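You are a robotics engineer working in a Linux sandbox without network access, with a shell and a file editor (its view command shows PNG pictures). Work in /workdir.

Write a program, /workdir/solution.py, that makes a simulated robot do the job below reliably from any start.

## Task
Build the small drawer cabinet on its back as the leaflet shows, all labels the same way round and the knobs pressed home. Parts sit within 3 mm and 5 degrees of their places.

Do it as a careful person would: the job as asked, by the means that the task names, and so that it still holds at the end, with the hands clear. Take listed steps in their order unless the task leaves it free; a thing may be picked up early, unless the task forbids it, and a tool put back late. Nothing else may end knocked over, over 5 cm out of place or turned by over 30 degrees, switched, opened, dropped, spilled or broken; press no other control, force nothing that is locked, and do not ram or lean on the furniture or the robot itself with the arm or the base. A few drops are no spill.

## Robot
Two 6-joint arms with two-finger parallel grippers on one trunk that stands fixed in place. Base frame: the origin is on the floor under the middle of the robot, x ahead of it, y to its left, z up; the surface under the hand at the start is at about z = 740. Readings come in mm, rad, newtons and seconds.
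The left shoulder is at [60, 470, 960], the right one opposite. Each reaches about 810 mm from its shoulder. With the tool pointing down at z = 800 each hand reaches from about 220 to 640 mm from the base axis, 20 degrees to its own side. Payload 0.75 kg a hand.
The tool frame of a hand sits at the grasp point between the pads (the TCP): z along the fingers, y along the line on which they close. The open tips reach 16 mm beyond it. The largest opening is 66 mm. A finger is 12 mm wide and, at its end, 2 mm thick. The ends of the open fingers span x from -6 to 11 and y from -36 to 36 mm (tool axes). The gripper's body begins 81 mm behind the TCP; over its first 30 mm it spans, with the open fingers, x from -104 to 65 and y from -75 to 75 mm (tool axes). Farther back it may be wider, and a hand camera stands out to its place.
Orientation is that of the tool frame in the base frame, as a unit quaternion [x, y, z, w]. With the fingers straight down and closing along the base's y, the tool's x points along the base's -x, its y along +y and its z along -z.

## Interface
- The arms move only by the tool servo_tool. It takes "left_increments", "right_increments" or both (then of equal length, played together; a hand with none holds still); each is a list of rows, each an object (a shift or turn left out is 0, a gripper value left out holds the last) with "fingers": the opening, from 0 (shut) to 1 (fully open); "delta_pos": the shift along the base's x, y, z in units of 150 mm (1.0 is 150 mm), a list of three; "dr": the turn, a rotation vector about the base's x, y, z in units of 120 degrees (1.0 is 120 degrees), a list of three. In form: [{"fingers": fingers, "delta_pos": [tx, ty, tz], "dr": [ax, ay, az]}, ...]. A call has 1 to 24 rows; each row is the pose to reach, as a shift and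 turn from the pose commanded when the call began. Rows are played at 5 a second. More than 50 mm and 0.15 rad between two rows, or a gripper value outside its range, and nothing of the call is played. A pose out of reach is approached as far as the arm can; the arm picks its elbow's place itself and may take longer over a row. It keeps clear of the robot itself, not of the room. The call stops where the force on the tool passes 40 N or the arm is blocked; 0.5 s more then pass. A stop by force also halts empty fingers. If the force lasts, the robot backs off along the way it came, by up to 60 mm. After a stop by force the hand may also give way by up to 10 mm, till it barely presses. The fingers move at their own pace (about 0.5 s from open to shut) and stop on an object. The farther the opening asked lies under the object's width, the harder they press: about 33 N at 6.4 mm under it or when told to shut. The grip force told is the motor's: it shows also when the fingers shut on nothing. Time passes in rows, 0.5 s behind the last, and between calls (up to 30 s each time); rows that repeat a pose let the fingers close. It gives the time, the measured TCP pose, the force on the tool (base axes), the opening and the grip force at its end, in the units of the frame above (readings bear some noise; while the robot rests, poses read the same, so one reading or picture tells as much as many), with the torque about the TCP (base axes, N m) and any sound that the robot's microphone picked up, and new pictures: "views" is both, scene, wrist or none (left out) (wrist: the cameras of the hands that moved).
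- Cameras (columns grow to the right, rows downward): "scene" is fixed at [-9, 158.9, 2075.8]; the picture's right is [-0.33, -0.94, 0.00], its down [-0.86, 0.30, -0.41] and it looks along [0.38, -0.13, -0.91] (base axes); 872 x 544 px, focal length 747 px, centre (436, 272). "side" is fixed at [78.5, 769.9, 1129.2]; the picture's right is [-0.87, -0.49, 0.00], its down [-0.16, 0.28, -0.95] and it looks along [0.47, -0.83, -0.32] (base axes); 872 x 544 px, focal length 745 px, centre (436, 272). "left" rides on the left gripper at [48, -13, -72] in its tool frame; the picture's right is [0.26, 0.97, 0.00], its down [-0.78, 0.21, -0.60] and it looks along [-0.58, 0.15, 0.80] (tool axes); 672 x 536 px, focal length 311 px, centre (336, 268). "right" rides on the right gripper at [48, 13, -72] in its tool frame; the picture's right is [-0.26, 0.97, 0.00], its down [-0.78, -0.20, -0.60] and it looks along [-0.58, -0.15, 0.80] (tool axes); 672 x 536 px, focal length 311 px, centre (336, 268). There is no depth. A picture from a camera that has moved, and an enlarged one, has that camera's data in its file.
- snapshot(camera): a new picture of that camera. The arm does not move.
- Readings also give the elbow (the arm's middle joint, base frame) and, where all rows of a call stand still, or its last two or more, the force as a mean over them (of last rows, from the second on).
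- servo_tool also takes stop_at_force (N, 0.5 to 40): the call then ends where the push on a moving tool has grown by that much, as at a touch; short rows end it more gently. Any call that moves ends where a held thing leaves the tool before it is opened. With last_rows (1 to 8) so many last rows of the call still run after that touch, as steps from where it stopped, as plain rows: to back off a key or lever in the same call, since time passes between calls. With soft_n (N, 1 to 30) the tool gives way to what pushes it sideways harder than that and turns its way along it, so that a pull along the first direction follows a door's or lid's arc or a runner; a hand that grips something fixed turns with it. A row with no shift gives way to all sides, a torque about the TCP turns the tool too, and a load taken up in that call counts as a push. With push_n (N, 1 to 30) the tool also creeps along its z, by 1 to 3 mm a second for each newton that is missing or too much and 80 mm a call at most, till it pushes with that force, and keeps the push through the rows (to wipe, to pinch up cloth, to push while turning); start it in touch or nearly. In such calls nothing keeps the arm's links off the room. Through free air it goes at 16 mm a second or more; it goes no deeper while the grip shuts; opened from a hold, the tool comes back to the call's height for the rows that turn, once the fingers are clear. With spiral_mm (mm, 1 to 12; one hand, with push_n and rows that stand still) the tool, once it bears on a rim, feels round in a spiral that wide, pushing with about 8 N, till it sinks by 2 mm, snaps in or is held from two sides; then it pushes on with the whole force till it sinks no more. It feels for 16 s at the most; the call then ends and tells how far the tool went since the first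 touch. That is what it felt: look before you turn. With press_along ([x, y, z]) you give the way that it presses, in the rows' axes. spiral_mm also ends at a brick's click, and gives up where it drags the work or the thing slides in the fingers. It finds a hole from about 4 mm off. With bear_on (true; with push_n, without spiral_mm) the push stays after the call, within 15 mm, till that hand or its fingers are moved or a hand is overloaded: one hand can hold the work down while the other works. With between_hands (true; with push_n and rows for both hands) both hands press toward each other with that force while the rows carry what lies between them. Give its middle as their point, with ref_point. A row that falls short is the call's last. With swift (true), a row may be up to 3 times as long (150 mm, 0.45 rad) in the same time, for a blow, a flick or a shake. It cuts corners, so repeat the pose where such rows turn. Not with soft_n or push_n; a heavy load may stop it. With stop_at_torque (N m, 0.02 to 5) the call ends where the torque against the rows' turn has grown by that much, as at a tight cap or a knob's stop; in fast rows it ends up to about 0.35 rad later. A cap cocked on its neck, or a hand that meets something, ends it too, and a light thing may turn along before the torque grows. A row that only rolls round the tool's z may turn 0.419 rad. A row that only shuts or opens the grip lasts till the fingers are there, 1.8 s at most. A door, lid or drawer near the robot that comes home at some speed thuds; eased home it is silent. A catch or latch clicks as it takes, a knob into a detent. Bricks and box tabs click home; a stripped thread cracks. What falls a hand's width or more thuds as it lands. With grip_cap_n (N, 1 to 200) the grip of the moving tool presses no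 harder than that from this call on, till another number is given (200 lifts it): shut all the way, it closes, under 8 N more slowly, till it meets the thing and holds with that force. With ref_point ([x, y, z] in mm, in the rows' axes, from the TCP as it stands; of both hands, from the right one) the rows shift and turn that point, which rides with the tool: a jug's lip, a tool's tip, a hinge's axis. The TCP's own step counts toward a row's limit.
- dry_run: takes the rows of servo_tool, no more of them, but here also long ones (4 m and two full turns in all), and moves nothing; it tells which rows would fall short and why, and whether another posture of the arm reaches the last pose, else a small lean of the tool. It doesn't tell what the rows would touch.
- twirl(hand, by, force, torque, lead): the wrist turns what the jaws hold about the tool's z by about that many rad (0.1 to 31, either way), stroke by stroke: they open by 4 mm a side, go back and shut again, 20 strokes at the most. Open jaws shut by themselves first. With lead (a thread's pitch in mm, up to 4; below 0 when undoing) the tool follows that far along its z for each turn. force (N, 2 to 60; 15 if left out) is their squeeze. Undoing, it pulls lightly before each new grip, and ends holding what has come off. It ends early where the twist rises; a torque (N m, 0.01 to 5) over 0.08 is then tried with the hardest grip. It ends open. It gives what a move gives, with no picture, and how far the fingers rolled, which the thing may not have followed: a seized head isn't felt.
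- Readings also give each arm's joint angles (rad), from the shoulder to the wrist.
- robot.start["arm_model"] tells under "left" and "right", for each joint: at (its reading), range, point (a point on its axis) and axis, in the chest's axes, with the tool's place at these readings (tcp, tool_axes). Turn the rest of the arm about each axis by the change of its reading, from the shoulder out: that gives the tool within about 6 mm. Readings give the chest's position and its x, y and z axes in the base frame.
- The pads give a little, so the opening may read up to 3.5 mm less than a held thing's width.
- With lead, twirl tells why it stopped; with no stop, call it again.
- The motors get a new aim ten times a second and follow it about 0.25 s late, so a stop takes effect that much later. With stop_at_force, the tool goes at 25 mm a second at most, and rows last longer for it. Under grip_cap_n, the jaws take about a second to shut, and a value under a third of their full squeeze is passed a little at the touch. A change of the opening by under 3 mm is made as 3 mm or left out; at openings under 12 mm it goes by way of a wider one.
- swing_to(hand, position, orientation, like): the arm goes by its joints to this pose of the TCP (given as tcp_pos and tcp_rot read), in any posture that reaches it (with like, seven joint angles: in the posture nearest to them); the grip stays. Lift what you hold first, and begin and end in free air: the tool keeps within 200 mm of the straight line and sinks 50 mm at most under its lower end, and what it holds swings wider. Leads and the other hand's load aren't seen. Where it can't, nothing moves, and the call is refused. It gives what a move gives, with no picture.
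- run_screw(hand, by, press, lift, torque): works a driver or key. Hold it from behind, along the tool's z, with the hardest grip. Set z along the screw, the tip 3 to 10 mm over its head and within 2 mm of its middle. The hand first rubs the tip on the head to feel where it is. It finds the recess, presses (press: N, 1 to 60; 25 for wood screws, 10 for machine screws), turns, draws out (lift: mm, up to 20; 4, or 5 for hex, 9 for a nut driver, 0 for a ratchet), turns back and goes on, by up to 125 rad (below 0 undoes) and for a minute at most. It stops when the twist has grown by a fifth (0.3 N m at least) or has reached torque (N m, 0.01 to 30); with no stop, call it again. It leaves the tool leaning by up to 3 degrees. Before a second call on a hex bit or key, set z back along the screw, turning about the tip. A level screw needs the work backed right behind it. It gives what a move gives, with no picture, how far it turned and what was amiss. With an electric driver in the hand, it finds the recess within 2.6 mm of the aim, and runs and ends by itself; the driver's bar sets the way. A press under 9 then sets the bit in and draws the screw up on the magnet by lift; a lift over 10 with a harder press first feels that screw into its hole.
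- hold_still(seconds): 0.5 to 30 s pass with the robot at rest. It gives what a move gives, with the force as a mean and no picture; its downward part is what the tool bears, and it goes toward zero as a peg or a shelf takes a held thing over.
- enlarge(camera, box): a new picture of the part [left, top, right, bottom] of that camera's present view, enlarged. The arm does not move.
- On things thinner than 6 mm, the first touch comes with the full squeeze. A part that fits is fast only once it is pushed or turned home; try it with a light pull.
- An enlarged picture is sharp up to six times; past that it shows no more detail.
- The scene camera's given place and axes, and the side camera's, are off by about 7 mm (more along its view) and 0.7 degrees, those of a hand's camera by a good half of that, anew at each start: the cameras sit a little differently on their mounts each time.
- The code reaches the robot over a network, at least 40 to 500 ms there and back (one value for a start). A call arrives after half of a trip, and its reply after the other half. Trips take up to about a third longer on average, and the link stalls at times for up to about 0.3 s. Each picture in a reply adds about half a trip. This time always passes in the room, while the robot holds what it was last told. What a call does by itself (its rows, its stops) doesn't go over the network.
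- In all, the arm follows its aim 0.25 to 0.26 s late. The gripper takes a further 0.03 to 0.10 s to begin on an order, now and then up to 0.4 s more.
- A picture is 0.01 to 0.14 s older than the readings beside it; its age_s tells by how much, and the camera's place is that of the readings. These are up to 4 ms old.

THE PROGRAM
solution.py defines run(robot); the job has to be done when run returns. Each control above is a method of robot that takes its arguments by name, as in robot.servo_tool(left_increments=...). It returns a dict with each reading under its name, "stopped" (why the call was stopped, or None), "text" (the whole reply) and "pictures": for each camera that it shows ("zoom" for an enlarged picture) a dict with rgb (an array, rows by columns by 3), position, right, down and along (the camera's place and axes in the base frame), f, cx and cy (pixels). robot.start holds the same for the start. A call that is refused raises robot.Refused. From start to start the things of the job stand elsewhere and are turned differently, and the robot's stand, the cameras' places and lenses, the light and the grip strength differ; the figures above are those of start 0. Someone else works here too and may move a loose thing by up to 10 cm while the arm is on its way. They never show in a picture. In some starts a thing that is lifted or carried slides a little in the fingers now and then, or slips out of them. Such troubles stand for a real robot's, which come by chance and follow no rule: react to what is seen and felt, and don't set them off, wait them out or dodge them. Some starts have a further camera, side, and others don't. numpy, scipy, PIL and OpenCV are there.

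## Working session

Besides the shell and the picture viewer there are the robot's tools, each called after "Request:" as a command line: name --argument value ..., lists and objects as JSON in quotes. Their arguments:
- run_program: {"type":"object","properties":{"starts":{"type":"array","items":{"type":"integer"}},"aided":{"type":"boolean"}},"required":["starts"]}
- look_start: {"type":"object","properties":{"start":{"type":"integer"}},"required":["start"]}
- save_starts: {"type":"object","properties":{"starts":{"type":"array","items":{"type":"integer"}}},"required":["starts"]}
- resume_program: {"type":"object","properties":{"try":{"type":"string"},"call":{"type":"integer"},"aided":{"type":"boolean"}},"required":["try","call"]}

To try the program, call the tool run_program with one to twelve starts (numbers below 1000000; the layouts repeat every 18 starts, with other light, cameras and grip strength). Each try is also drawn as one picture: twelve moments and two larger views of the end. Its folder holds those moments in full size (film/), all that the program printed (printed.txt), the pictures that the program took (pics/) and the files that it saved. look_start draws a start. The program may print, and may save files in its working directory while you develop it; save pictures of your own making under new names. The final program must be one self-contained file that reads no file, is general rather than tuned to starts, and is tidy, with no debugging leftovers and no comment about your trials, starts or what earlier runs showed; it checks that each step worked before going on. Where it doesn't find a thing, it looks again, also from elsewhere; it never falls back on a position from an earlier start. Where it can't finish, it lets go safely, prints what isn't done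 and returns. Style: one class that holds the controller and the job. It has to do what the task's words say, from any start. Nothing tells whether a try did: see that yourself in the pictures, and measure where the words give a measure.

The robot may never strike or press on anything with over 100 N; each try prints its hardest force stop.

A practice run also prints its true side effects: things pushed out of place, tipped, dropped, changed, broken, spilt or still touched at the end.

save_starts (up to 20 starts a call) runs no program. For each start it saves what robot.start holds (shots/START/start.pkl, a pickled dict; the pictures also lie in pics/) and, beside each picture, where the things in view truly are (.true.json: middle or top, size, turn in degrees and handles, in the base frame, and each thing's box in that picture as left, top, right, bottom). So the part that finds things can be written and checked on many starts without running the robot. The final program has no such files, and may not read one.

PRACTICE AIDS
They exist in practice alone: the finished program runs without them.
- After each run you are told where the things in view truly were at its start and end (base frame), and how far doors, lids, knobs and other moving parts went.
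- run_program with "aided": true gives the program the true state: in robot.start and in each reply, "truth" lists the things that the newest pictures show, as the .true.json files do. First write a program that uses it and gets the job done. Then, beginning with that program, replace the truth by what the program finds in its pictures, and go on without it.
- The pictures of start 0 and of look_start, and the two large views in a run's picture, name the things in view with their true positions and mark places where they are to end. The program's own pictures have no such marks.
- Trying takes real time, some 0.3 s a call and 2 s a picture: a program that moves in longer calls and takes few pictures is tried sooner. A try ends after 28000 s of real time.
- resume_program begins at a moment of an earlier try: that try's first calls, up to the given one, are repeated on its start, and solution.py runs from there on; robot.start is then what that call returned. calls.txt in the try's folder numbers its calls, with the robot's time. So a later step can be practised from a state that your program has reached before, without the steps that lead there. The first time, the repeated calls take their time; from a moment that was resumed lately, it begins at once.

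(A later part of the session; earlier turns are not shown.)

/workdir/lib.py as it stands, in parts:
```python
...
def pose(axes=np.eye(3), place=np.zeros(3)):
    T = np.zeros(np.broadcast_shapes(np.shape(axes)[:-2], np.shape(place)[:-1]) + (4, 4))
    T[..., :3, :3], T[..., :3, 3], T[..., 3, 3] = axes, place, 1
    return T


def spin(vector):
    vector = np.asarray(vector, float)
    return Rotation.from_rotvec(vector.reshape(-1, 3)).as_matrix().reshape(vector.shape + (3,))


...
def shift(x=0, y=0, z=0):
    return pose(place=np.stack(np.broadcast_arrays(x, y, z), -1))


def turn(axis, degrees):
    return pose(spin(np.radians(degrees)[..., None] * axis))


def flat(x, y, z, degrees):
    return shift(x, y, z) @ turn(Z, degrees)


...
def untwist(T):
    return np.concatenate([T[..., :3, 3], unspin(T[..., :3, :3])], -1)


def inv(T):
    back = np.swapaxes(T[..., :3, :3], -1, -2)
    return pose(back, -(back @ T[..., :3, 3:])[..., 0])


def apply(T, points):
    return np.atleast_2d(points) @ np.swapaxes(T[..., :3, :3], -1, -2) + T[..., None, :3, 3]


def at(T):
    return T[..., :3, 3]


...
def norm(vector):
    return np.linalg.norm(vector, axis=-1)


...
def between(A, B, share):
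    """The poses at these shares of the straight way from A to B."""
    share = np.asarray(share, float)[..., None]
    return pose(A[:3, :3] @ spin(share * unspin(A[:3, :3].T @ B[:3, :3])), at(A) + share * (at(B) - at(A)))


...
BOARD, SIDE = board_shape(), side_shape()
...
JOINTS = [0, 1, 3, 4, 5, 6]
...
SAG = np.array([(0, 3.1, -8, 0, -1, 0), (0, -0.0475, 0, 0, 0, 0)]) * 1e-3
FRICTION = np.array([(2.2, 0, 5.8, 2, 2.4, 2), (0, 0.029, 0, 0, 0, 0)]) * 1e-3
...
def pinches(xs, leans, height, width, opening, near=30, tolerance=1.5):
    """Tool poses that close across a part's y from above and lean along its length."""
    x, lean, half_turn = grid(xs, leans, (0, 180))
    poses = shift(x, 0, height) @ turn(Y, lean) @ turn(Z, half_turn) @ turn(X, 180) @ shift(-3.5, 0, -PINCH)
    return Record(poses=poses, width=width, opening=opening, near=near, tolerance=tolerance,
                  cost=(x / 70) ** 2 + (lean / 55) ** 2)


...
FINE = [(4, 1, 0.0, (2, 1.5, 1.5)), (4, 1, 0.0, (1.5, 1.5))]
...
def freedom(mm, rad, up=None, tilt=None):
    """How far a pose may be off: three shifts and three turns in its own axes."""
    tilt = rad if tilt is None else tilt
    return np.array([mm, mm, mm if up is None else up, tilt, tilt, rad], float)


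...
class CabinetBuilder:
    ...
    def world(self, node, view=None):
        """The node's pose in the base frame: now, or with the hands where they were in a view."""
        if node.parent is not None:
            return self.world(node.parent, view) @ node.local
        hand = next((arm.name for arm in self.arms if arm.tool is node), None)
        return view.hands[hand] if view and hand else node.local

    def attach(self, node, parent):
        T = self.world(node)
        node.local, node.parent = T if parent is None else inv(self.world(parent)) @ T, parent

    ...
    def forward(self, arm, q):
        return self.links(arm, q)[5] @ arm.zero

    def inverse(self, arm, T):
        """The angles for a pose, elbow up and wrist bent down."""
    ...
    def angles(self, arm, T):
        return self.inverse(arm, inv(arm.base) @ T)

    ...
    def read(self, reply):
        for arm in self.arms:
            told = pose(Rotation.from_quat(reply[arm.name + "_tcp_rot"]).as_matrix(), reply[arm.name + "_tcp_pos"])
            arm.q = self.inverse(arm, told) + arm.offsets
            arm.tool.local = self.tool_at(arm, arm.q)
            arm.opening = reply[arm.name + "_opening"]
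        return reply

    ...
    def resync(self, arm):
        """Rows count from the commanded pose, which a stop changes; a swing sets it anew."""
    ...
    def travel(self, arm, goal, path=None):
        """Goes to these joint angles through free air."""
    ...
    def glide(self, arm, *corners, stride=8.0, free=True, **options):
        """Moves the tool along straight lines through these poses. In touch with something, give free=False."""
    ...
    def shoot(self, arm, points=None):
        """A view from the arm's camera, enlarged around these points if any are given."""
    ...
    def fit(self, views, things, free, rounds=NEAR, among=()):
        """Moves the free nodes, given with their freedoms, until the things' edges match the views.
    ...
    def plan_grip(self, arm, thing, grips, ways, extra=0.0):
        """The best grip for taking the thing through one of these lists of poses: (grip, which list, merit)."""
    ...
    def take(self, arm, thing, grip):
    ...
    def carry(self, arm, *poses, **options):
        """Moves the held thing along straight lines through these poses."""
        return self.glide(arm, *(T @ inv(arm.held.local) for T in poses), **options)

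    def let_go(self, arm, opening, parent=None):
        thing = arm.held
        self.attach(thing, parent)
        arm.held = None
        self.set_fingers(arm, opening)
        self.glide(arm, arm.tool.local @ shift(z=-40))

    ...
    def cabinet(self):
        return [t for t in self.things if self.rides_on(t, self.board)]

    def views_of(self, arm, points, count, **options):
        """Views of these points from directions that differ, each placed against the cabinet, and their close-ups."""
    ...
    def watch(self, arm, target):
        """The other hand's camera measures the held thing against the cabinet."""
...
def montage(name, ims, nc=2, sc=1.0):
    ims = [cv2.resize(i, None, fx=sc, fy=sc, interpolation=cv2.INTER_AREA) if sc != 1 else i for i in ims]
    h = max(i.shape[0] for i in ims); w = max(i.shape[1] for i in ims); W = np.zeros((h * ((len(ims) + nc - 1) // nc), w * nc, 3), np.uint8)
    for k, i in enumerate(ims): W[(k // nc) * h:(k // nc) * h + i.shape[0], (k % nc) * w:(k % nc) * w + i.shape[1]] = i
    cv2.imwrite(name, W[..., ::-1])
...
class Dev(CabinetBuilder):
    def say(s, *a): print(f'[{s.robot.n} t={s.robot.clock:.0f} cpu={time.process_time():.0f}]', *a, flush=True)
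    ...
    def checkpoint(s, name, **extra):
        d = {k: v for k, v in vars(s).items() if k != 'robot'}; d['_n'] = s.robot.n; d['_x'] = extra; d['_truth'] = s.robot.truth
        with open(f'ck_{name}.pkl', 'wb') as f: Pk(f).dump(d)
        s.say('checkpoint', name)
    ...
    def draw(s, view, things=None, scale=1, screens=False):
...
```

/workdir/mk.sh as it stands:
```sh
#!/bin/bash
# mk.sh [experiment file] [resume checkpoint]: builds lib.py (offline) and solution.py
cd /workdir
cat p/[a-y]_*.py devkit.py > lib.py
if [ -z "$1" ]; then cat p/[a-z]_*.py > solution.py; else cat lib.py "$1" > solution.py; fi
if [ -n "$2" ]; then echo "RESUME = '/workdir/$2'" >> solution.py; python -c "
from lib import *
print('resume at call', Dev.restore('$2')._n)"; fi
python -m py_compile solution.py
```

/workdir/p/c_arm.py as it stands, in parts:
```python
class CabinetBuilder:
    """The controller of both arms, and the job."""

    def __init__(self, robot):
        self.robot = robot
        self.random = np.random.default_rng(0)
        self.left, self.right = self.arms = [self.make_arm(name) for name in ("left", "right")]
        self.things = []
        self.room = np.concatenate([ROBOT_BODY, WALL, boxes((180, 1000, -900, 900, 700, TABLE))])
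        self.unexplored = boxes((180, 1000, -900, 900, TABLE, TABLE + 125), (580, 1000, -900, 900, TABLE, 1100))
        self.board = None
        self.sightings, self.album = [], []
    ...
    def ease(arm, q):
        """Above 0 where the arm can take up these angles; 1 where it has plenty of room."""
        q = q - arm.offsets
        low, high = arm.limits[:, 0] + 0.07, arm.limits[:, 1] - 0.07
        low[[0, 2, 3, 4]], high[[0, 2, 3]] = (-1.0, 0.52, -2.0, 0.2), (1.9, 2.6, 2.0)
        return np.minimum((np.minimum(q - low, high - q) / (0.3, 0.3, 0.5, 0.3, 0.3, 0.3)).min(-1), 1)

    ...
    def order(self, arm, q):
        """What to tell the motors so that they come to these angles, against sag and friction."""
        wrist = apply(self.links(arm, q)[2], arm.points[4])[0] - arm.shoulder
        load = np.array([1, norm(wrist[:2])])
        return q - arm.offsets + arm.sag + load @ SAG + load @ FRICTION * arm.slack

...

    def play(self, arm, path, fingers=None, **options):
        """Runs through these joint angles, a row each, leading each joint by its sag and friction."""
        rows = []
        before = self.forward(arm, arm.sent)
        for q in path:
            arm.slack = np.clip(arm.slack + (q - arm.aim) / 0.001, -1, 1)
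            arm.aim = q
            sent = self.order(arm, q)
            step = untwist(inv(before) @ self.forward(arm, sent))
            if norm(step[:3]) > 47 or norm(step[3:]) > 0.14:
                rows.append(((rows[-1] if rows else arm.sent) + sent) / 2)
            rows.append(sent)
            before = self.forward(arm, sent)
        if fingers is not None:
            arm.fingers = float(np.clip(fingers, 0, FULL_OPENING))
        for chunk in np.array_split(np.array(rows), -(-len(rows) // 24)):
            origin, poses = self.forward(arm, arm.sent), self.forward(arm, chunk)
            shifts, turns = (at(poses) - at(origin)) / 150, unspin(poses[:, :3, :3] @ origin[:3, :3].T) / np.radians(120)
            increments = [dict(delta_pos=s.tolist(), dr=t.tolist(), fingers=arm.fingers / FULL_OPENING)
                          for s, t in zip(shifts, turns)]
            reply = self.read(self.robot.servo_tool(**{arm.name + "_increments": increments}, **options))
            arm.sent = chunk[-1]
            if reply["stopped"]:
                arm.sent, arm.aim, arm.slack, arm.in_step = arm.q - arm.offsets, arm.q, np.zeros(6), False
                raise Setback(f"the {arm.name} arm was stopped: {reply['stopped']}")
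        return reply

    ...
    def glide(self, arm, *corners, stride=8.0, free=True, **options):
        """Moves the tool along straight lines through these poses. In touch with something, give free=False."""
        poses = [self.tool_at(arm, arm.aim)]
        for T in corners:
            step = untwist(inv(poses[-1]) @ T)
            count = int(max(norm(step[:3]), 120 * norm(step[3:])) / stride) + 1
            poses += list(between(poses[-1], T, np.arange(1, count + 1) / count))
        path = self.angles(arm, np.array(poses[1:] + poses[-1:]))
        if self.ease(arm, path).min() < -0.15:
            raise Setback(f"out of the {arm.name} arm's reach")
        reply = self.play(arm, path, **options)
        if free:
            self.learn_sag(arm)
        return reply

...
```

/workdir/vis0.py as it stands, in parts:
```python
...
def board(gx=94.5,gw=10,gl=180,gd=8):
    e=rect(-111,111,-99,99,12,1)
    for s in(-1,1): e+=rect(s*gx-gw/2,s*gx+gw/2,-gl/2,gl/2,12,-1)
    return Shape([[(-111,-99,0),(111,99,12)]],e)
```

Request:
resume_program --try "runs/021_start3" --call 124

```text
start 3: the program ran to its end; ended at 946 s after 300 calls; force stops 0; side effects: none; picture: runs/028_start3/film.png
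truly, at the start (base frame, mm): grooved back board middle [396.0, 12.0, 746.0], turned -86.0 degrees; housed side panel middle [429.0, 348.0, 796.0], turned 3.0 degrees; housed side panel middle [437.0, 205.0, 796.0], turned 3.0 degrees; slotted panel middle [435.0, 241.0, 792.0], turned 3.0 degrees; short upright middle [431.0, 312.0, 792.0], turned 3.0 degrees; plain panel middle [427.0, 384.0, 792.0], turned 3.0 degrees; plain panel middle [433.0, 276.0, 792.0], turned 3.0 degrees; plain panel middle [439.0, 169.0, 792.0], turned 3.0 degrees; red drawer box middle [496.0, -295.0, 796.0], turned 0.0 degrees; yellow drawer box middle [356.0, -193.0, 796.0], turned -100.0 degrees; green drawer box middle [374.0, -295.0, 796.0], turned 0.0 degrees; blue drawer box middle [513.0, -227.0, 796.0], turned 179.0 degrees; wide drawer box middle [439.0, -411.0, 796.0], turned 137.0 degrees; wooden knob middle [282.0, -195.0, 758.0], turned 90.0 degrees; wooden knob middle [282.0, -245.0, 758.0], turned 90.0 degrees; wooden knob middle [282.0, -295.0, 758.0], turned 90.0 degrees
truly, at the end (base frame, mm): grooved back board middle [347.0, 5.0, 746.0], turned -101.0 degrees; housed side panel middle [366.0, 103.0, 792.0], turned 169.0 degrees; housed side panel middle [329.0, -92.0, 792.0], turned -11.0 degrees; slotted panel middle [376.0, -1.0, 804.0], turned -102.0 degrees; short upright middle [431.0, 313.0, 792.0], turned 3.0 degrees; plain panel middle [427.0, -10.0, 796.0], turned 79.0 degrees; plain panel middle [321.0, 10.0, 796.0], turned 79.0 degrees; plain panel middle [268.0, 20.0, 796.0], turned -101.0 degrees; red drawer box middle [496.0, -295.0, 796.0], turned 0.0 degrees; yellow drawer box middle [356.0, -193.0, 796.0], turned -100.0 degrees; green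 drawer box middle [374.0, -295.0, 796.0], turned 0.0 degrees; blue drawer box middle [513.0, -227.0, 796.0], turned 179.0 degrees; wide drawer box middle [439.0, -411.0, 796.0], turned 137.0 degrees; wooden knob middle [282.0, -295.0, 758.0], turned 90.0 degrees; wooden knob middle [282.0, -345.0, 758.0], turned 90.0 degrees; wooden knob middle [282.0, -395.0, 758.0], turned 90.0 degrees
s [5.5 0.2]
[249 t=545 cpu=4] True off [ 0.  -0.6] [-1.7 -0.5  1.5] [-1.8 -0.2 -3.5] [ 2.4 -0.6  0.3] [ 0.5 -2.5 -4.4] deep [ -2.1  -0.6 -28.   -2.1  -2.4 -27. ] leans [6.8 0.2]
[260 t=571 cpu=4] True off [-0.1  0.2] [-1.6 -0.5  0.3] [-0.6 -0.8 -6.7] [1.6 0.3 3.5] [ 2.7 -0.8 -4.2] deep [ -0.   -0.6 -28.8  -0.   -0.3 -28.5] leans [1.1 0.6]
[271 t=597 cpu=4] True off [-0.  0.] [-1.9  0.4  1.1] [-1.6 -0.4 -5.8] [ 0.7 -0.6  5.4] [ 3.6 -0.6 -8.3] deep [  1.1  -0.2 -31.8   1.1   0.1 -32.3] leans [0.2 1.3]
[272 t=601 cpu=4] z-1 [ 0.41  0.19  0.22 -0.12 -0.1  -0.03]
[294 t=646 cpu=6] in hand [-1.3  -0.46  0.79 -0.43 -0.11  0.34] 0.91 leans [ 0.32 -0.62]
[304 t=669 cpu=6] True off [-0.1  0.1] [-2.2 -0.6  0.2] [-0.6  1.2 -6.8] [3.9 1.4 0. ] [ 1.7 -0.7 -3.6] deep [ -1.1  -0.4 -26.8  -1.1  -0.3 -26.1] leans [ 0.8 -0.6]
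[315 t=695 cpu=6] True off [1.3 0.3] [-1.5  1.9  1.5] [-2.9  2.9 -4.8] [1.7 0.9 2.2] [ 2.8 -0.7 -5.4] deep [  0.2   1.3 -28.    0.3  -0.3 -28.2] leans [ 0.4 -0.7]
[326 t=720 cpu=6] True off [-2.6 -0.7] [-1.3 -1.1  0.7] [-1.1 -2.4 -5. ] [ 1.6 -0.3  3.2] [ 2.2 -0.4 -6.5] deep [ -1.1  -2.9 -28.7  -1.   -0.1 -29.3] leans [0.6 1.9]
[337 t=745 cpu=6] True off [-0.  0.] [-2.3 -0.7  2.8] [-3.3  0.6 -5. ] [1.5 0.5 3.5] [ 3.  -0.8 -4.8] deep [ -1.2  -0.2 -28.1  -1.2  -0.1 -27.9] leans [ 0.8 -0.7]
[338 t=750 cpu=6] z-1 [-1.08 -0.77  0.7  -0.05 -0.06  0.17]
[361 t=797 cpu=7] in hand [-0.7  -0.05  0.54 -0.82 -0.3   0.32] 0.68 leans [-0.02 -0.31]
[371 t=820 cpu=7] True off [0.2 0. ] [-1.5  0.9  1. ] [-2.4  0.5 -7.3] [1.9 0.5 2. ] [ 2.6 -0.1 -4.5] deep [  0.2  -0.4 -28.3   0.2   0.1 -28.6] leans [ 0.3 -0.6]
[382 t=847 cpu=8] True off [0.7 1.8] [-1.5  0.7  2.7] [-1.7  0.2 -4.5] [2.5 2.4 2.2] [ 1.8  1.7 -5. ] deep [ -1.    0.7 -30.1  -1.    1.2 -29.3] leans [ 0.3 -0.6]
[393 t=872 cpu=8] True off [ 0.8 -1.2] [-2.1  0.8  2.2] [-0.7  0.3 -3.3] [ 2.7 -1.   2. ] [ 2.2 -2.  -5. ] deep [  0.1   0.5 -27.6   0.1  -0.6 -28.1] leans [5.4 0.6]
[404 t=899 cpu=8] True off [-0.  0.] [-1.9  1.4  2.8] [-2.3 -0.2 -5.7] [ 2.  -0.2  1.8] [ 1.9 -0.3 -7.3] deep [  0.4  -0.7 -28.5   0.4  -0.5 -29.4] leans [5.6 0.3]
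[410 t=912 cpu=8] False off [-0.  0.] [-2.  -0.6  0.8] [-1.   0.4 -1.9] deep [-1.   0.4 -1.9 -0.7  0.5  8.5] leans [0.9 0.4]
[421 t=936 cpu=8] True off [-0.  0.] [-1.3 -1.   3. ] [-1.5  0.  -6.2] [1.7 0.1 1.8] [ 1.9 -0.6 -4. ] deep [ -0.6   0.6 -27.1  -0.6   1.6 -27.3] leans [ 0.5 -0.1]
[422 t=941 cpu=8] z-1 [-2.66  4.98  7.11  0.57 -0.19 -0.38]
[424 t=946 cpu=8] checkpoint panels
```

```bash
cd /workdir && cut -c1-210 runs/028_start3/printed.txt | head -12
```

```text
[141 t=306 cpu=1] in hand [ 0.    0.09 -0.59  0.07 -0.04  0.08] 0.92 leans [0.17 0.06]
[151 t=328 cpu=1] True off [ 0.6 -0.2] [-1.3  1.1  3.5] [-1.8  1.1 -6.7] [ 2.2 -0.7  1.4] [-0.  -0.7 -5.3] deep [  0.2   0.1 -27.5   0.3  -0.1 -27.4] leans [0.2 0.2]
[162 t=353 cpu=1] True off [-0.4  0.8] [-2.2 -1.2 -0.4] [-1.5 -0.2 -4.2] [1.7 0.8 2.3] [ 2.2  0.1 -3.4] deep [  1.6  -0.8 -27.3   1.6   0.5 -28.5] leans [0.7 1. ]
[173 t=379 cpu=2] True off [0.8 0.3] [-2.3 -0.2  0.5] [-1.4 -0.3 -4.6] [ 2.1 -0.5  3. ] [ 1.   0.9 -3.6] deep [  1.1   0.5 -29.    1.1   1.3 -29.9] leans [0.5 2.2]
[184 t=404 cpu=2] True off [-0.  0.] [-1.4  1.   2.5] [-2.  -1.7 -4.7] [ 2.8 -0.4  3. ] [ 2.8  1.1 -4.8] deep [  1.2   0.7 -28.7   1.2   2.3 -29.8] leans [0.5 2.6]
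[195 t=430 cpu=2] True off [-0.  0.] [-3.8 -2.  -2.3] [-1.6  1.3 -3.7] [3.1 0.4 3.5] [ 4.2  0.6 -5. ] deep [  1.9   0.6 -28.8   1.9   1.7 -30. ] leans [0.9 1.6]
[206 t=455 cpu=2] True off [-0.  0.] [-2.3  0.1  2.9] [-0.9 -0.6 -6.1] [ 2.5 -0.1  2.7] [ 1.3  0.9 -3.8] deep [  1.3   0.3 -27.5   1.3   0.5 -28.5] leans [0.6 0.7]
[207 t=460 cpu=2] z-1 [ 0.91  0.41  0.58  0.01 -0.18 -0.01]
[228 t=497 cpu=3] in hand [ 0.87 -0.19  0.57 -0.61 -0.27 -0.17] 0.93 leans [0.02 0.35]
[238 t=519 cpu=3] True off [-0.5 -0.4] [-1.8 -0.5  3.1] [-1.7 -0.3 -6.2] [ 2.3 -0.7  1.9] [ 2.4 -0.7 -4.6] deep [ -0.9   0.1 -29.2  -0.9  -1.2 -29.1] leans [5.5 0.2]
[249 t=545 cpu=4] True off [ 0.  -0.6] [-1.7 -0.5  1.5] [-1.8 -0.2 -3.5] [ 2.4 -0.6  0.3] [ 0.5 -2.5 -4.4] deep [ -2.1  -0.6 -28.   -2.1  -2.4 -27. ] leans [6.8 0.2]
[260 t=571 cpu=4] True off [-0.1  0.2] [-1.6 -0.5  0.3] [-0.6 -0.8 -6.7] [1.6 0.3 3.5] [ 2.7 -0.8 -4.2] deep [ -0.   -0.6 -28.8  -0.   -0.3 -28.5] leans [1.1 0.6]
```

View /workdir/runs/028_start3/e2.png

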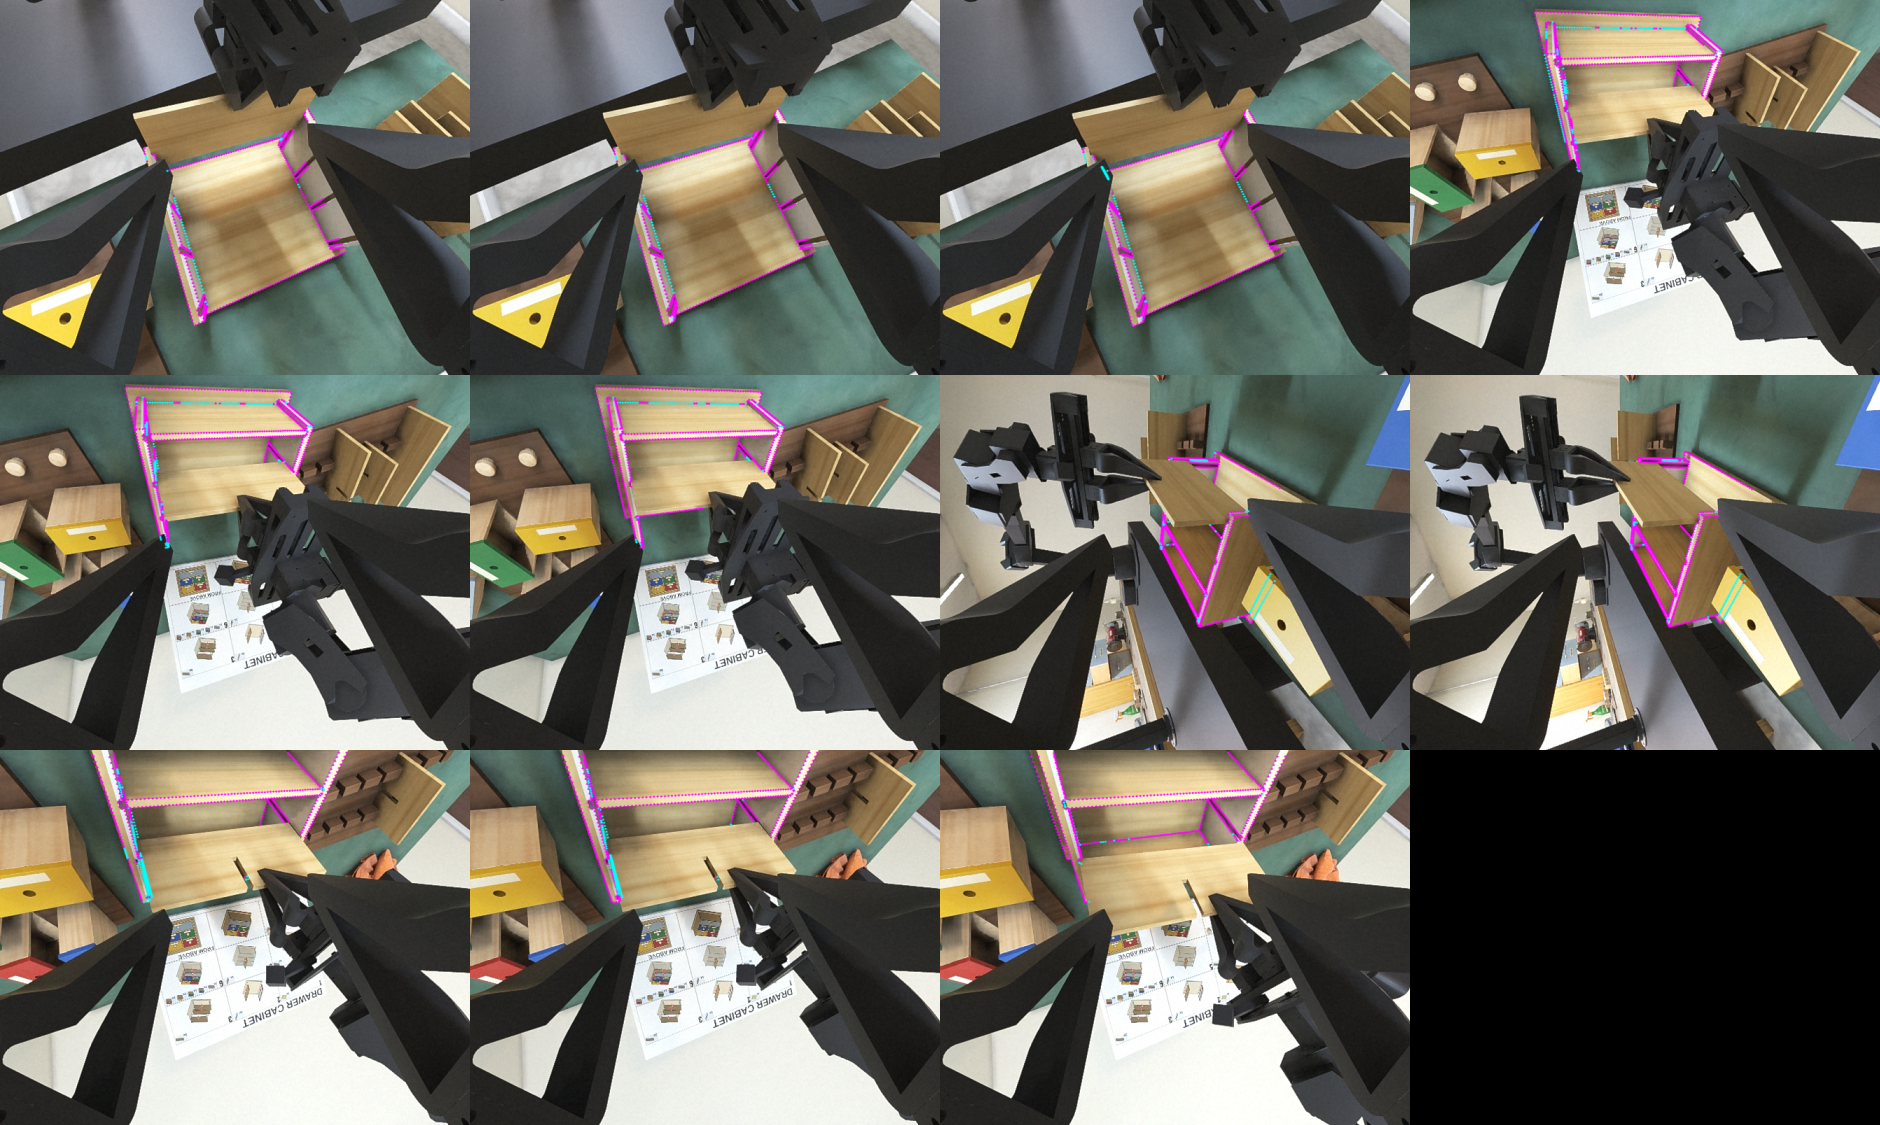

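```bash
cd /workdir && cat > x/e9.py <<'E'
def rel(d,t,home): return untwist(inv(d.board.local@home)@d.world(t))*[1,1,1,57.3,57.3,57.3]
def swayed(d,arm,poses,pivot,sways):
    wrist=apply(inv(arm.held.local),(0,0,-200))[0]
    axis=(pivot-wrist)/norm(pivot-wrist)
    lever=np.cross(axis,-pivot*(1,1,0)-wrist)[1]
    about=pose(place=wrist)
    return poses@about@pose(spin(np.outer(sways,axis)/lever))@inv(about)
def overlaps(d,arm,views,zooms):
    t=arm.held; sides=[q for q in d.cabinet() if q.shape is SIDE]; kept=[q.local for q in sides+[t]]
    for q in sides: d.fit(views,[q],[(q,np.array([.3,.3,.1,.04,.002,.003]))])
    d.fit(views,[t],[(t,freedom(1,.008))])
    I=d.fit(views+zooms,d.cabinet()+[t],[(q,np.array([.3,.3,.1,.02,.002,.003])) for q in sides]+[(t,freedom(1,.008))]+[(v,freedom(1,.003)) for v in views],FINE)
    ends=apply(d.world(t,views[-1]),[(-93.5,0,0),(93.5,0,0)])
    out=[4.5-apply(inv(d.world(q)),ends)[:,1].min() for q in sides]
    le=[-apply(inv(h)@q.local,[(0,0,96)])[0,1] for q,h in zip(sides,kept)]; m=[q.match for q in sides+[t]]
    im=d.draw(zooms[-1],d.cabinet()+[t])
    for q,h in zip(sides+[t],kept): q.local=h
    return np.array(out),np.array(le),np.array(m),im
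def experiment(d):
    L,R=d.left,d.right; ims=[]; rng=np.random.default_rng(1)
    for p,y in ((0,-81),(3,-27),(6,81),(2,27)):
        t=d.panels[p]; s=1
        def place(x,za):
            return shift(s*x,0,88+za+5.5)@turn(Y,s*np.degrees(11/187))
        homes=[flat(0,y,12,a) for a in (0,180)]
        xs=[x for x in range(-40,41,10) if p!=2 or abs(x)>15]
        grip,w,merit=d.plan_grip(L,t,pinches(xs,range(-35,36,5),88-14,6,22),d.board.local@np.array(homes)[:,None]@np.array([shift(z=95),shift(z=45),shift()]))
        home=homes[w]
        d.take(L,t,grip)
        d.glide(L,shift(z=60)@L.tool.local)
        d.travel(L,d.angles(L,d.board.local@home@place(-1.8,22)@inv(t.local)))
        d.carry(L,d.board.local@home@place(-1.8,12),stride=3)
        before=t.local; V=d.watch(L,d.board.local@home@shift(z=89))
        d.say('in hand',untwist(inv(before)@t.local)*[1,1,1,57,57,57],round(t.match,2),w)
        H=d.board.local@home; A=s*93.5*X
        ends=lambda: apply(inv(H)@d.world(t),[A,-A])-[A,-A]-88*Z
        pts=np.concatenate([apply(H,[(sx*xx,yy,zz)]) for sx in (-1,1) for xx,yy,zz in [(96,8,89),(96,-8,89),(96,0,100),(96,0,130)]]+[apply(d.board.local,[(sx*96,yy,101) for sx in (-1,1) for yy in (-80,-40,0,40,80)])])
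        for trial in range(5):
            xa,xb=((-3.5,1.5),(-1.5,3.5),(-3.5,3.5),(-1.5,1.5),(-1.5,1.5))[trial]
            k=np.arange(1,25); ok=True; out=[]; sway=2.0*np.sin(k*np.pi/6)
            for i,x,z0,x2 in ((0,xa,0,0.5),(1,xb,-11,-0.3)):
                if i==0: d.carry(L,H@place(x,z0+12),stride=2)
                else: d.carry(L,H@place(x,z0+6),stride=1,free=False)
                d.carry(L,H@place(x,z0+(6 if i==0 else 4)),stride=1.5); d.carry(L,H@place(x,z0+2),stride=1.5); out.append(ends()[i])
                d.carry(L,*swayed(d,L,between(H@place(x,z0+2),H@place(x,z0-4),k/24),A*(2*i-1),sway),free=False); out.append(ends()[i])
                if ends()[i,2]>-1.5: ok=False; break
                d.carry(L,H@place(x2,z0-4.5),stride=1,free=False)
                d.carry(L,*swayed(d,L,H@place(x2,z0-4.5),A*(2*i-1),sway),free=False); out.append(ends()[i])
            if ok: d.carry(L,H@shift(z=88-14),H@shift(z=88-20),stride=2,free=False)
            if trial==0: V,Zs=d.views_of(R,pts,1,elevations=(35,50,65),distances=(220,260,300),share=0.6)
            else:
                V=[d.shoot(R)]; Zs=[d.shoot(R,pts)]; d.attach(Zs[0],V[0]); d.fit(V,d.cabinet(),[(V[0],freedom(3,.008))])
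            ov,le,m,im=overlaps(d,L,V,Zs)
            d.say(ok,*np.round(out,1),'deep',ends()[:,:2].ravel().round(1),'OV',ov.round(1),'lean',le.round(1),m)
            if trial==0 or ov.min()<1.2: ims.append(im)
            if trial>=3 and ok and ov.min()>1.2: break
            d.carry(L,H@shift(z=88+10),H@place(-1.8,18),stride=5,free=False)
        else: break
        montage('e2.png',ims,4,0.7)
        d.carry(L,H@shift(z=-1),stride=4,free=False); d.say('z-1',rel(d,t,home))
        d.let_go(L,24,d.board); t.local=home
    d.checkpoint('panels')
E
./mk.sh x/e9.py runs/021_start3/ck_sides.pkl
```

```text
resume at call 124
```

Request:
resume_program --try "runs/021_start3" --call 124

```text
start 3: the program ran to its end; ended at 726 s after 216 calls; force stops 0; side effects: chest panel is still touched; picture: runs/029_start3/film.png
truly, at the start (base frame, mm): grooved back board middle [396.0, 12.0, 746.0], turned -86.0 degrees; housed side panel middle [429.0, 348.0, 796.0], turned 3.0 degrees; housed side panel middle [437.0, 205.0, 796.0], turned 3.0 degrees; slotted panel middle [435.0, 241.0, 792.0], turned 3.0 degrees; short upright middle [431.0, 312.0, 792.0], turned 3.0 degrees; plain panel middle [427.0, 384.0, 792.0], turned 3.0 degrees; plain panel middle [433.0, 276.0, 792.0], turned 3.0 degrees; plain panel middle [439.0, 169.0, 792.0], turned 3.0 degrees; red drawer box middle [496.0, -295.0, 796.0], turned 0.0 degrees; yellow drawer box middle [356.0, -193.0, 796.0], turned -100.0 degrees; green drawer box middle [374.0, -295.0, 796.0], turned 0.0 degrees; blue drawer box middle [513.0, -227.0, 796.0], turned 179.0 degrees; wide drawer box middle [439.0, -411.0, 796.0], turned 137.0 degrees; wooden knob middle [282.0, -195.0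, 758.0], turned 90.0 degrees; wooden knob middle [282.0, -245.0, 758.0], turned 90.0 degrees; wooden knob middle [282.0, -295.0, 758.0], turned 90.0 degrees
truly, at the end (base frame, mm): grooved back board middle [347.0, 6.0, 746.0], turned -101.0 degrees; housed side panel middle [365.0, 100.0, 792.0], turned 169.0 degrees; housed side panel middle [330.0, -88.0, 792.0], turned -11.0 degrees; slotted panel middle [435.0, 241.0, 792.0], turned 3.0 degrees; short upright middle [431.0, 313.0, 792.0], turned 3.0 degrees; plain panel middle [427.0, 385.0, 792.0], turned 3.0 degrees; plain panel middle [321.0, 12.0, 906.0], turned 79.0 degrees; plain panel middle [267.0, 20.0, 796.0], turned -101.0 degrees; red drawer box middle [496.0, -295.0, 796.0], turned 0.0 degrees; yellow drawer box middle [356.0, -193.0, 796.0], turned -100.0 degrees; green drawer box middle [374.0, -295.0, 796.0], turned 0.0 degrees; blue drawer box middle [513.0, -227.0, 796.0], turned 179.0 degrees; wide drawer box middle [439.0, -411.0, 796.0], turned 137.0 degrees; wooden knob middle [282.0, -195.0, 758.0], turned 90.0 degrees; wooden knob middle [282.0, -245.0, 758.0], turned 90.0 degrees; wooden knob middle [282.0, -295.0, 758.0], turned 90.0 degrees
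[140 t=305 cpu=1] in hand [-0.16  0.45 -0.78  0.16  0.1  -0.05] 0.92 0
[160 t=348 cpu=1] True [-2.1  0.4  4.1] [-5.7 -0.5 -7.3] [ 2.4  0.2 -6.4] [ 0.5 -0.7  1. ] [ 2.7 -0.1 -3.5] [-1.3 -0.5 -0.5] deep [1.3 0.3 1.4 1.1] OV [3.1 0.3] lean [1.  0.7] [1.   0.96 0.97]
[180 t=390 cpu=1] True [0.3 0.7 6.7] [-1.6 -0.6 -4.8] [ 3.4  0.3 -5.3] [ 2.8 -1.   2.7] [ 4.6 -0.3 -4.7] [-0.5  0.  -3.2] deep [2.3 0.5 2.3 1.6] OV [ 3.  -0.3] lean [1.8 0.7] [0.98 0.95 0.98]
[200 t=432 cpu=2] True [-3.6 -0.2  2.6] [-3.9  0.8 -4.9] [ 1.1 -0.9 -6.4] [ 4.1 -0.3  2.6] [ 2.5 -0.6 -4.3] [-1.3  0.7 -3.7] deep [ 0.4 -0.   0.4  0.6] OV [3. 1.] lean [0.4 0.3] [1.   0.95 0.98]
[220 t=474 cpu=2] True [-1.5 -0.9  2. ] [-1.8 -0.7 -4.2] [ 2.2  0.1 -4.3] [2.5 0.4 2.4] [-0.4 -0.2 -4.4] [-1.8  0.3 -2.6] deep [-0.9 -0.2 -0.9  0. ] OV [2.1 2.1] lean [0.2 0.3] [0.99 0.95 0.98]
[221 t=478 cpu=2] z-1 [ 0.23  0.49  1.46 -0.05 -0.21  0.01]
[239 t=512 cpu=3] in hand [-0.48 -0.3   1.02 -0.21 -0.42 -0.08] 0.92 1
[259 t=552 cpu=3] True [-2.8  0.   1.2] [-3.  -1.4 -4.2] [ 1.4  0.4 -2.9] [ 1.3 -1.   1.9] [ 1.7  0.7 -7.2] [-1.7  0.4 -6.3] deep [0.4 0.9 0.4 0.9] OV [3.2 1. ] lean [-0.   0.9] [0.99 0.96 0.77]
[279 t=595 cpu=3] True [-1.4 -0.5  2.2] [ 0.9  0.9 -8.6] [ 2.   0.4 -4.3] [3.1 0.2 2.4] [ 3.9  0.2 -5.8] [-1.1  0.5 -5.4] deep [0.1 0.2 0.1 0.2] OV [3.5 1.1] lean [-0.   0.5] [0.99 0.96 0.9 ]
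[299 t=638 cpu=4] True [-2.   1.8 -1.3] [-3.9 -2.7 -3.3] [ 0.8 -0.3 -2.7] [ 2.8 -0.7  2. ] [ 5.3 -1.6 -4.6] [-0.4  0.6 -4.1] deep [ 0.8  0.1  0.8 -0.5] OV [ 3.5 -0.2] lean [0.4 1.6] [1.   0.95 0.91]
[319 t=680 cpu=4] True [-1.3 -0.5  2.7] [-2.3 -0.1 -5.9] [ 1.6  0.1 -3.7] [ 1.8 -0.1 -1. ] [ 2.8 -1.6 -5.2] [-1.4  0.7 -5.3] deep [-1.4 -0.  -1.4 -0.1] OV [3.7 0.5] lean [0.4 0.5] [0.99 0.97 0.92]
[339 t=723 cpu=4] True [-1.3  0.4  1.2] [-2.6 -0.5 -4.8] [-0.2 -0.3 -3.3] [ 1.9 -0.   0.9] [ 2.6  0.4 -8.4] [-1.4  0.9 -6.3] deep [0.2 0.4 0.2 0.3] OV [3.3 0.8] lean [0.  1.1] [0.99 0.94 0.73]
[340 t=726 cpu=4] checkpoint panels
```

```bash
cd /workdir; head -c 1500 runs/029_start3/printed.txt
```

```text
[140 t=305 cpu=1] in hand [-0.16  0.45 -0.78  0.16  0.1  -0.05] 0.92 0
[160 t=348 cpu=1] True [-2.1  0.4  4.1] [-5.7 -0.5 -7.3] [ 2.4  0.2 -6.4] [ 0.5 -0.7  1. ] [ 2.7 -0.1 -3.5] [-1.3 -0.5 -0.5] deep [1.3 0.3 1.4 1.1] OV [3.1 0.3] lean [1.  0.7] [1.   0.96 0.97]
[180 t=390 cpu=1] True [0.3 0.7 6.7] [-1.6 -0.6 -4.8] [ 3.4  0.3 -5.3] [ 2.8 -1.   2.7] [ 4.6 -0.3 -4.7] [-0.5  0.  -3.2] deep [2.3 0.5 2.3 1.6] OV [ 3.  -0.3] lean [1.8 0.7] [0.98 0.95 0.98]
[200 t=432 cpu=2] True [-3.6 -0.2  2.6] [-3.9  0.8 -4.9] [ 1.1 -0.9 -6.4] [ 4.1 -0.3  2.6] [ 2.5 -0.6 -4.3] [-1.3  0.7 -3.7] deep [ 0.4 -0.   0.4  0.6] OV [3. 1.] lean [0.4 0.3] [1.   0.95 0.98]
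[220 t=474 cpu=2] True [-1.5 -0.9  2. ] [-1.8 -0.7 -4.2] [ 2.2  0.1 -4.3] [2.5 0.4 2.4] [-0.4 -0.2 -4.4] [-1.8  0.3 -2.6] deep [-0.9 -0.2 -0.9  0. ] OV [2.1 2.1] lean [0.2 0.3] [0.99 0.95 0.98]
[221 t=478 cpu=2] z-1 [ 0.23  0.49  1.46 -0.05 -0.21  0.01]
[239 t=512 cpu=3] in hand [-0.48 -0.3   1.02 -0.21 -0.42 -0.08] 0.92 1
[259 t=552 cpu=3] True [-2.8  0.   1.2] [-3.  -1.4 -4.2] [ 1.4  0.4 -2.9] [ 1.3 -1.   1.9] [ 1.7  0.7 -7.2] [-1.7  0.4 -6.3] deep [0.4 0.9 0.4 0.9] OV [3.2 1. ] lean [-0.   0.9] [0.99 0.96 0.77]
[279 t=595 cpu=3] True [-1.4 -0.5  2.2] [ 0.9  0.9 -8.6] [ 2.   0.4 -4.3] [3.1 0.2 2.4] [ 3.9  0.2 -5.8] [-1.1  0.5 -5.4] deep [0.1 0.2 0.1 0.2] OV [3.5 1.1] lean [-0.   0.5] [0.99 0.96 0.9 ]
[299 t=638 cpu=4] True [-2.   1.8 -1.3] [-3.9 -2.7 -3.3] [ 0.8 -0.3 -2.7] [ 2.8 -0.7  2. ] [ 5.3 -1.6 -4.6] [-0.4  0.6 -4.1] deep [ 0.8  
```

```bash
cd /workdir && cat > x/e8.py <<'E'
def experiment(d):
    L=d.left
    for x,y,z in ((265,15,935),(330,120,935)):
        T=flat(x,y,z,-100)@turn(Y,180)
        d.travel(L,d.angles(L,T)); d.resync(L); print(L.q)
        C=d.forward(L,L.sent); rad=(at(C)-L.shoulder)*(1,1,0); rad/=norm(rad)
        def step(name,rows,**k):
            nonlocal C
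            V=np.array([a*rad+b*Z for a,b in rows])
            r=d.robot.servo_tool(left_increments=[dict(delta_pos=(v/150).tolist()) for v in V],**k); d.read(r); C=pose(place=V[-1])@C
            s=d.inverse(L,C); jr=np.array(r['left_joint angles'])[JOINTS]
            print(name.ljust(9),((s-L.q+L.offsets)*1e3)[[1,2,4]].round(1),((s-jr)*1e3)[[1,2,4]].round(0),end=' |\n' if name[-1]!='.' else ' | ')
        for s in (-1,1):
            step(f'jump{s}.',[(15*s,0)]); step('rest',[(0,0)]*8)
        for s in (-1,1):
            step(f'ramp{s}.',[(k*s,0) for k in range(1,16)]); step('rest',[(0,0)]*8)
        for s in (-1,1):
            step(f'fine{s}.',[(12*s,0)]+[((12+.2*k)*s,0) for k in range(1,16)]); step('rest',[(0,0)]*8)
        for s in (-1,1):
            step(f'down{s}.',[(10*s,25),(10*s,25),(10*s,10),(10*s,0)]); step('ramp',[(0,-k) for k in range(1,9)])
        L.in_step=False
E
./mk.sh x/e8.py runs/021_start3/ck_sides.pkl
```

```text
resume at call 124
```

Request:
resume_program --try "runs/021_start3" --call 124

```text
start 3: the program ran to its end; ended at 359 s after 37 calls; force stops 0; side effects: none; picture: runs/030_start3/film.png
truly, at the start (base frame, mm): grooved back board middle [396.0, 12.0, 746.0], turned -86.0 degrees; housed side panel middle [429.0, 348.0, 796.0], turned 3.0 degrees; housed side panel middle [437.0, 205.0, 796.0], turned 3.0 degrees; slotted panel middle [435.0, 241.0, 792.0], turned 3.0 degrees; short upright middle [431.0, 312.0, 792.0], turned 3.0 degrees; plain panel middle [427.0, 384.0, 792.0], turned 3.0 degrees; plain panel middle [433.0, 276.0, 792.0], turned 3.0 degrees; plain panel middle [439.0, 169.0, 792.0], turned 3.0 degrees; red drawer box middle [496.0, -295.0, 796.0], turned 0.0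 degrees; yellow drawer box middle [356.0, -193.0, 796.0], turned -100.0 degrees; green drawer box middle [374.0, -295.0, 796.0], turned 0.0 degrees; blue drawer box middle [513.0, -227.0, 796.0], turned 179.0 degrees; wide drawer box middle [439.0, -411.0, 796.0], turned 137.0 degrees; wooden knob middle [282.0, -195.0, 758.0], turned 90.0 degrees; wooden knob middle [282.0, -245.0, 758.0], turned 90.0 degrees; wooden knob middle [282.0, -295.0, 758.0], turned 90.0 degrees
truly, at the end (base frame, mm): grooved back board middle [347.0, 6.0, 746.0], turned -101.0 degrees; housed side panel middle [365.0, 100.0, 792.0], turned 169.0 degrees; housed side panel middle [330.0, -88.0, 792.0], turned -11.0 degrees; slotted panel middle [435.0, 241.0, 792.0], turned 3.0 degrees; short upright middle [431.0, 312.0, 792.0], turned 3.0 degrees; plain panel middle [427.0, 384.0, 792.0], turned 3.0 degrees; plain panel middle [433.0, 277.0, 792.0], turned 3.0 degrees; plain panel middle [439.0, 169.0, 792.0], turned 3.0 degrees; red drawer box middle [496.0, -295.0, 796.0], turned 0.0 degrees; yellow drawer box middle [356.0, -193.0, 796.0], turned -100.0 degrees; green drawer box middle [374.0, -295.0, 796.0], turned 0.0 degrees; blue drawer box middle [513.0, -227.0, 796.0], turned 179.0 degrees; wide drawer box middle [439.0, -411.0, 796.0], turned 137.0 degrees; wooden knob middle [282.0, -195.0, 758.0], turned 90.0 degrees; wooden knob middle [282.0, -245.0, 758.0], turned 90.0 degrees; wooden knob middle [282.0, -295.0, 758.0], turned 90.0 degrees
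[ 1.15  0.53  1.23 -0.01  1.38 -0.59]
jump-1.   [-27.9  -7.2   0.9] [-28.  -6.  -0.] | rest      [-26.  -11.1   2.9] [-27.  -9.  -0.] |
jump1.    [  3.8 -28.4   8.7] [  0. -24.   3.] | rest      [ -1.6 -18.8   4.6] [ -3. -17.   2.] |
ramp-1.   [-32.5  -1.6  -2.1] [-32.  -2.  -2.] | rest      [-31.1  -3.3  -1.8] [-30.  -2.  -2.] |
ramp1.    [ -3.9 -18.3   6.3] [ -7. -15.   2.] | rest      [ -5.  -15.9   4.9] [ -7. -13.   2.] |
fine-1.   [-31.8  -1.7  -2.6] [-32.  -1.  -4.] | rest      [-30.2  -4.9   0.2] [-30.  -2.  -2.] |
fine1.    [ -4.2 -17.8   4.2] [ -5. -17.   3.] | rest      [ -6.2 -16.    3.6] [ -7. -17.   3.] |
down-1.   [-18.7   0.7  -2.4] [-19.   4.  -6.] | ramp      [-13.3  -1.6  -1.1] [-13.  -1.  -3.] |
down1.    [-3.4 -3.6 -2.6] [-4. -2. -4.] | ramp      [-5.6 -3.3 -0.6] [-7. -1. -4.] |
[ 0.92  0.34  1.53 -0.01  1.27 -0.83]
jump-1.   [-26.5  -3.9   0.6] [-26.  -4.   2.] | rest      [-24.8  -8.6   3.6] [-24.  -8.   4.] |
jump1.    [  1.  -25.7  11. ] [  1. -25.  11.] | rest      [ -1.1 -21.5   8.7] [ -1. -21.   9.] |
ramp-1.   [-30.3  -0.6  -2.9] [-30.  -1.  -1.] | rest      [-26.8  -4.5  -0.5] [-26.  -4.  -1.] |
ramp1.    [ -5.6 -17.1   4.8] [ -6. -16.   4.] | rest      [ -5.2 -16.6   5.8] [ -6. -14.   4.] |
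fine-1.   [-28.7  -0.9  -0.3] [-30.   3.  -3.] | rest      [-27.4  -2.3  -0.3] [-28.   1.  -3.] |
fine1.    [ -5.  -14.7   2. ] [ -6. -14.  -0.] | rest      [ -5.1 -14.    3.1] [ -6. -13.  -0.] |
down-1.   [-11.2   2.3  -4.9] [-12.   3.  -6.] | ramp      [-5.4 -3.1 -1.4] [-5. -3. -2.] |
down1.    [-6.7  3.3 -4.5] [-6.  4. -5.] | ramp      [-3.8 -1.8 -2.2] [-3. -1. -2.] |
```

```bash
cd /workdir && python - <<'E'
s=open('p/c_arm.py').read()
old=s[s.index("    def play(self"):s.index("        if fingers is not None:")]
new='''    def play(self, arm, path, fingers=None, limit=45.0, **options):
        """Runs through these joint angles, leading each joint by its sag and friction, in rows of limited length."""
        rows = [arm.sent]
        for q in path:
            arm.slack = np.clip(arm.slack + (q - arm.aim) / 0.001, -1, 1)
            arm.aim = q
            sent = self.order(arm, q)
            step = untwist(inv(self.forward(arm, rows[-1])) @ self.forward(arm, sent))
            count = int(max(norm(step[:3]) / limit, norm(step[3:]) / 0.135)) + 1
            rows += list(np.linspace(rows[-1], sent, count + 1)[1:])
        rows = rows[1:]
'''
s=s.replace(old,new)
s=s.replace("reply = self.play(arm, path, **options)\n        if free:","reply = self.play(arm, path, limit=self.lim or 1.3 * max(stride, 2), **options)\n        if free:")
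s=s.replace("class CabinetBuilder:\n    \"\"\"The controller of both arms, and the job.\"\"\"\n","class CabinetBuilder:\n    \"\"\"The controller of both arms, and the job.\"\"\"\n    lim = None\n")
open('p/c_arm.py','w').write(s)
E
cat > x/e8.py <<'E'
def experiment(d):
    L=d.left; import sys
    for x0,y0 in ((265,15),(400,-10)):
      H=flat(x0,y0,865,-100); G=shift(0,0,86)@turn(Y,0 if x0<300 else -20)@turn(Y,180); A=93.5*X
      def place(x,za): return H@shift(x,0,za+5.5)@turn(Y,3.4)
      if d.ease(L,d.angles(L,place(0,0)@G))<0: G=shift(0,0,86)@turn(Y,20)@turn(Y,180)
      d.travel(L,d.angles(L,place(-1.8,22)@G)); print(L.q)
      for name,lim,fr in (('old',45,0),('slow',None,0),('slow+F',None,1)):
        d.lim=lim; FRICTION[0]=np.array((2.2,0,7.5,2.5,3.3,2) if fr else (2.2,0,5.8,2,2.4,2))*1e-3; SAG[0]=np.array((0,3.1,-9.3,0,1,0) if fr else (0,3.1,-8,0,-1,0))*1e-3
        E=[]
        for rep in range(2):
            for P,st,free in ((place(-1.8,12),2,1),(place(-1.8,6),1.5,1),(place(-1.8,2),1.5,1),(place(-1.8,-5),1,0),(place(2,-5),1,0),(place(2,-9),1.5,1),(place(2,-15),1,0),(place(0,-15),1,0),(H@shift(z=-14),2,0),(H@shift(z=-30),2,0),(place(-1.8,22),5,0)):
                d.glide(L,P@G,stride=st,free=free)
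                E.append(apply(inv(P)@L.tool.local@inv(G),[A])[0]-A)
        E=np.array(E); print(name,'rms',np.sqrt((E**2).mean(0)),'t',d.robot.clock); print(E.T[[0,2]].round(1))
E
./mk.sh x/e8.py runs/021_start3/ck_sides.pkl
```

```text
resume at call 124
```

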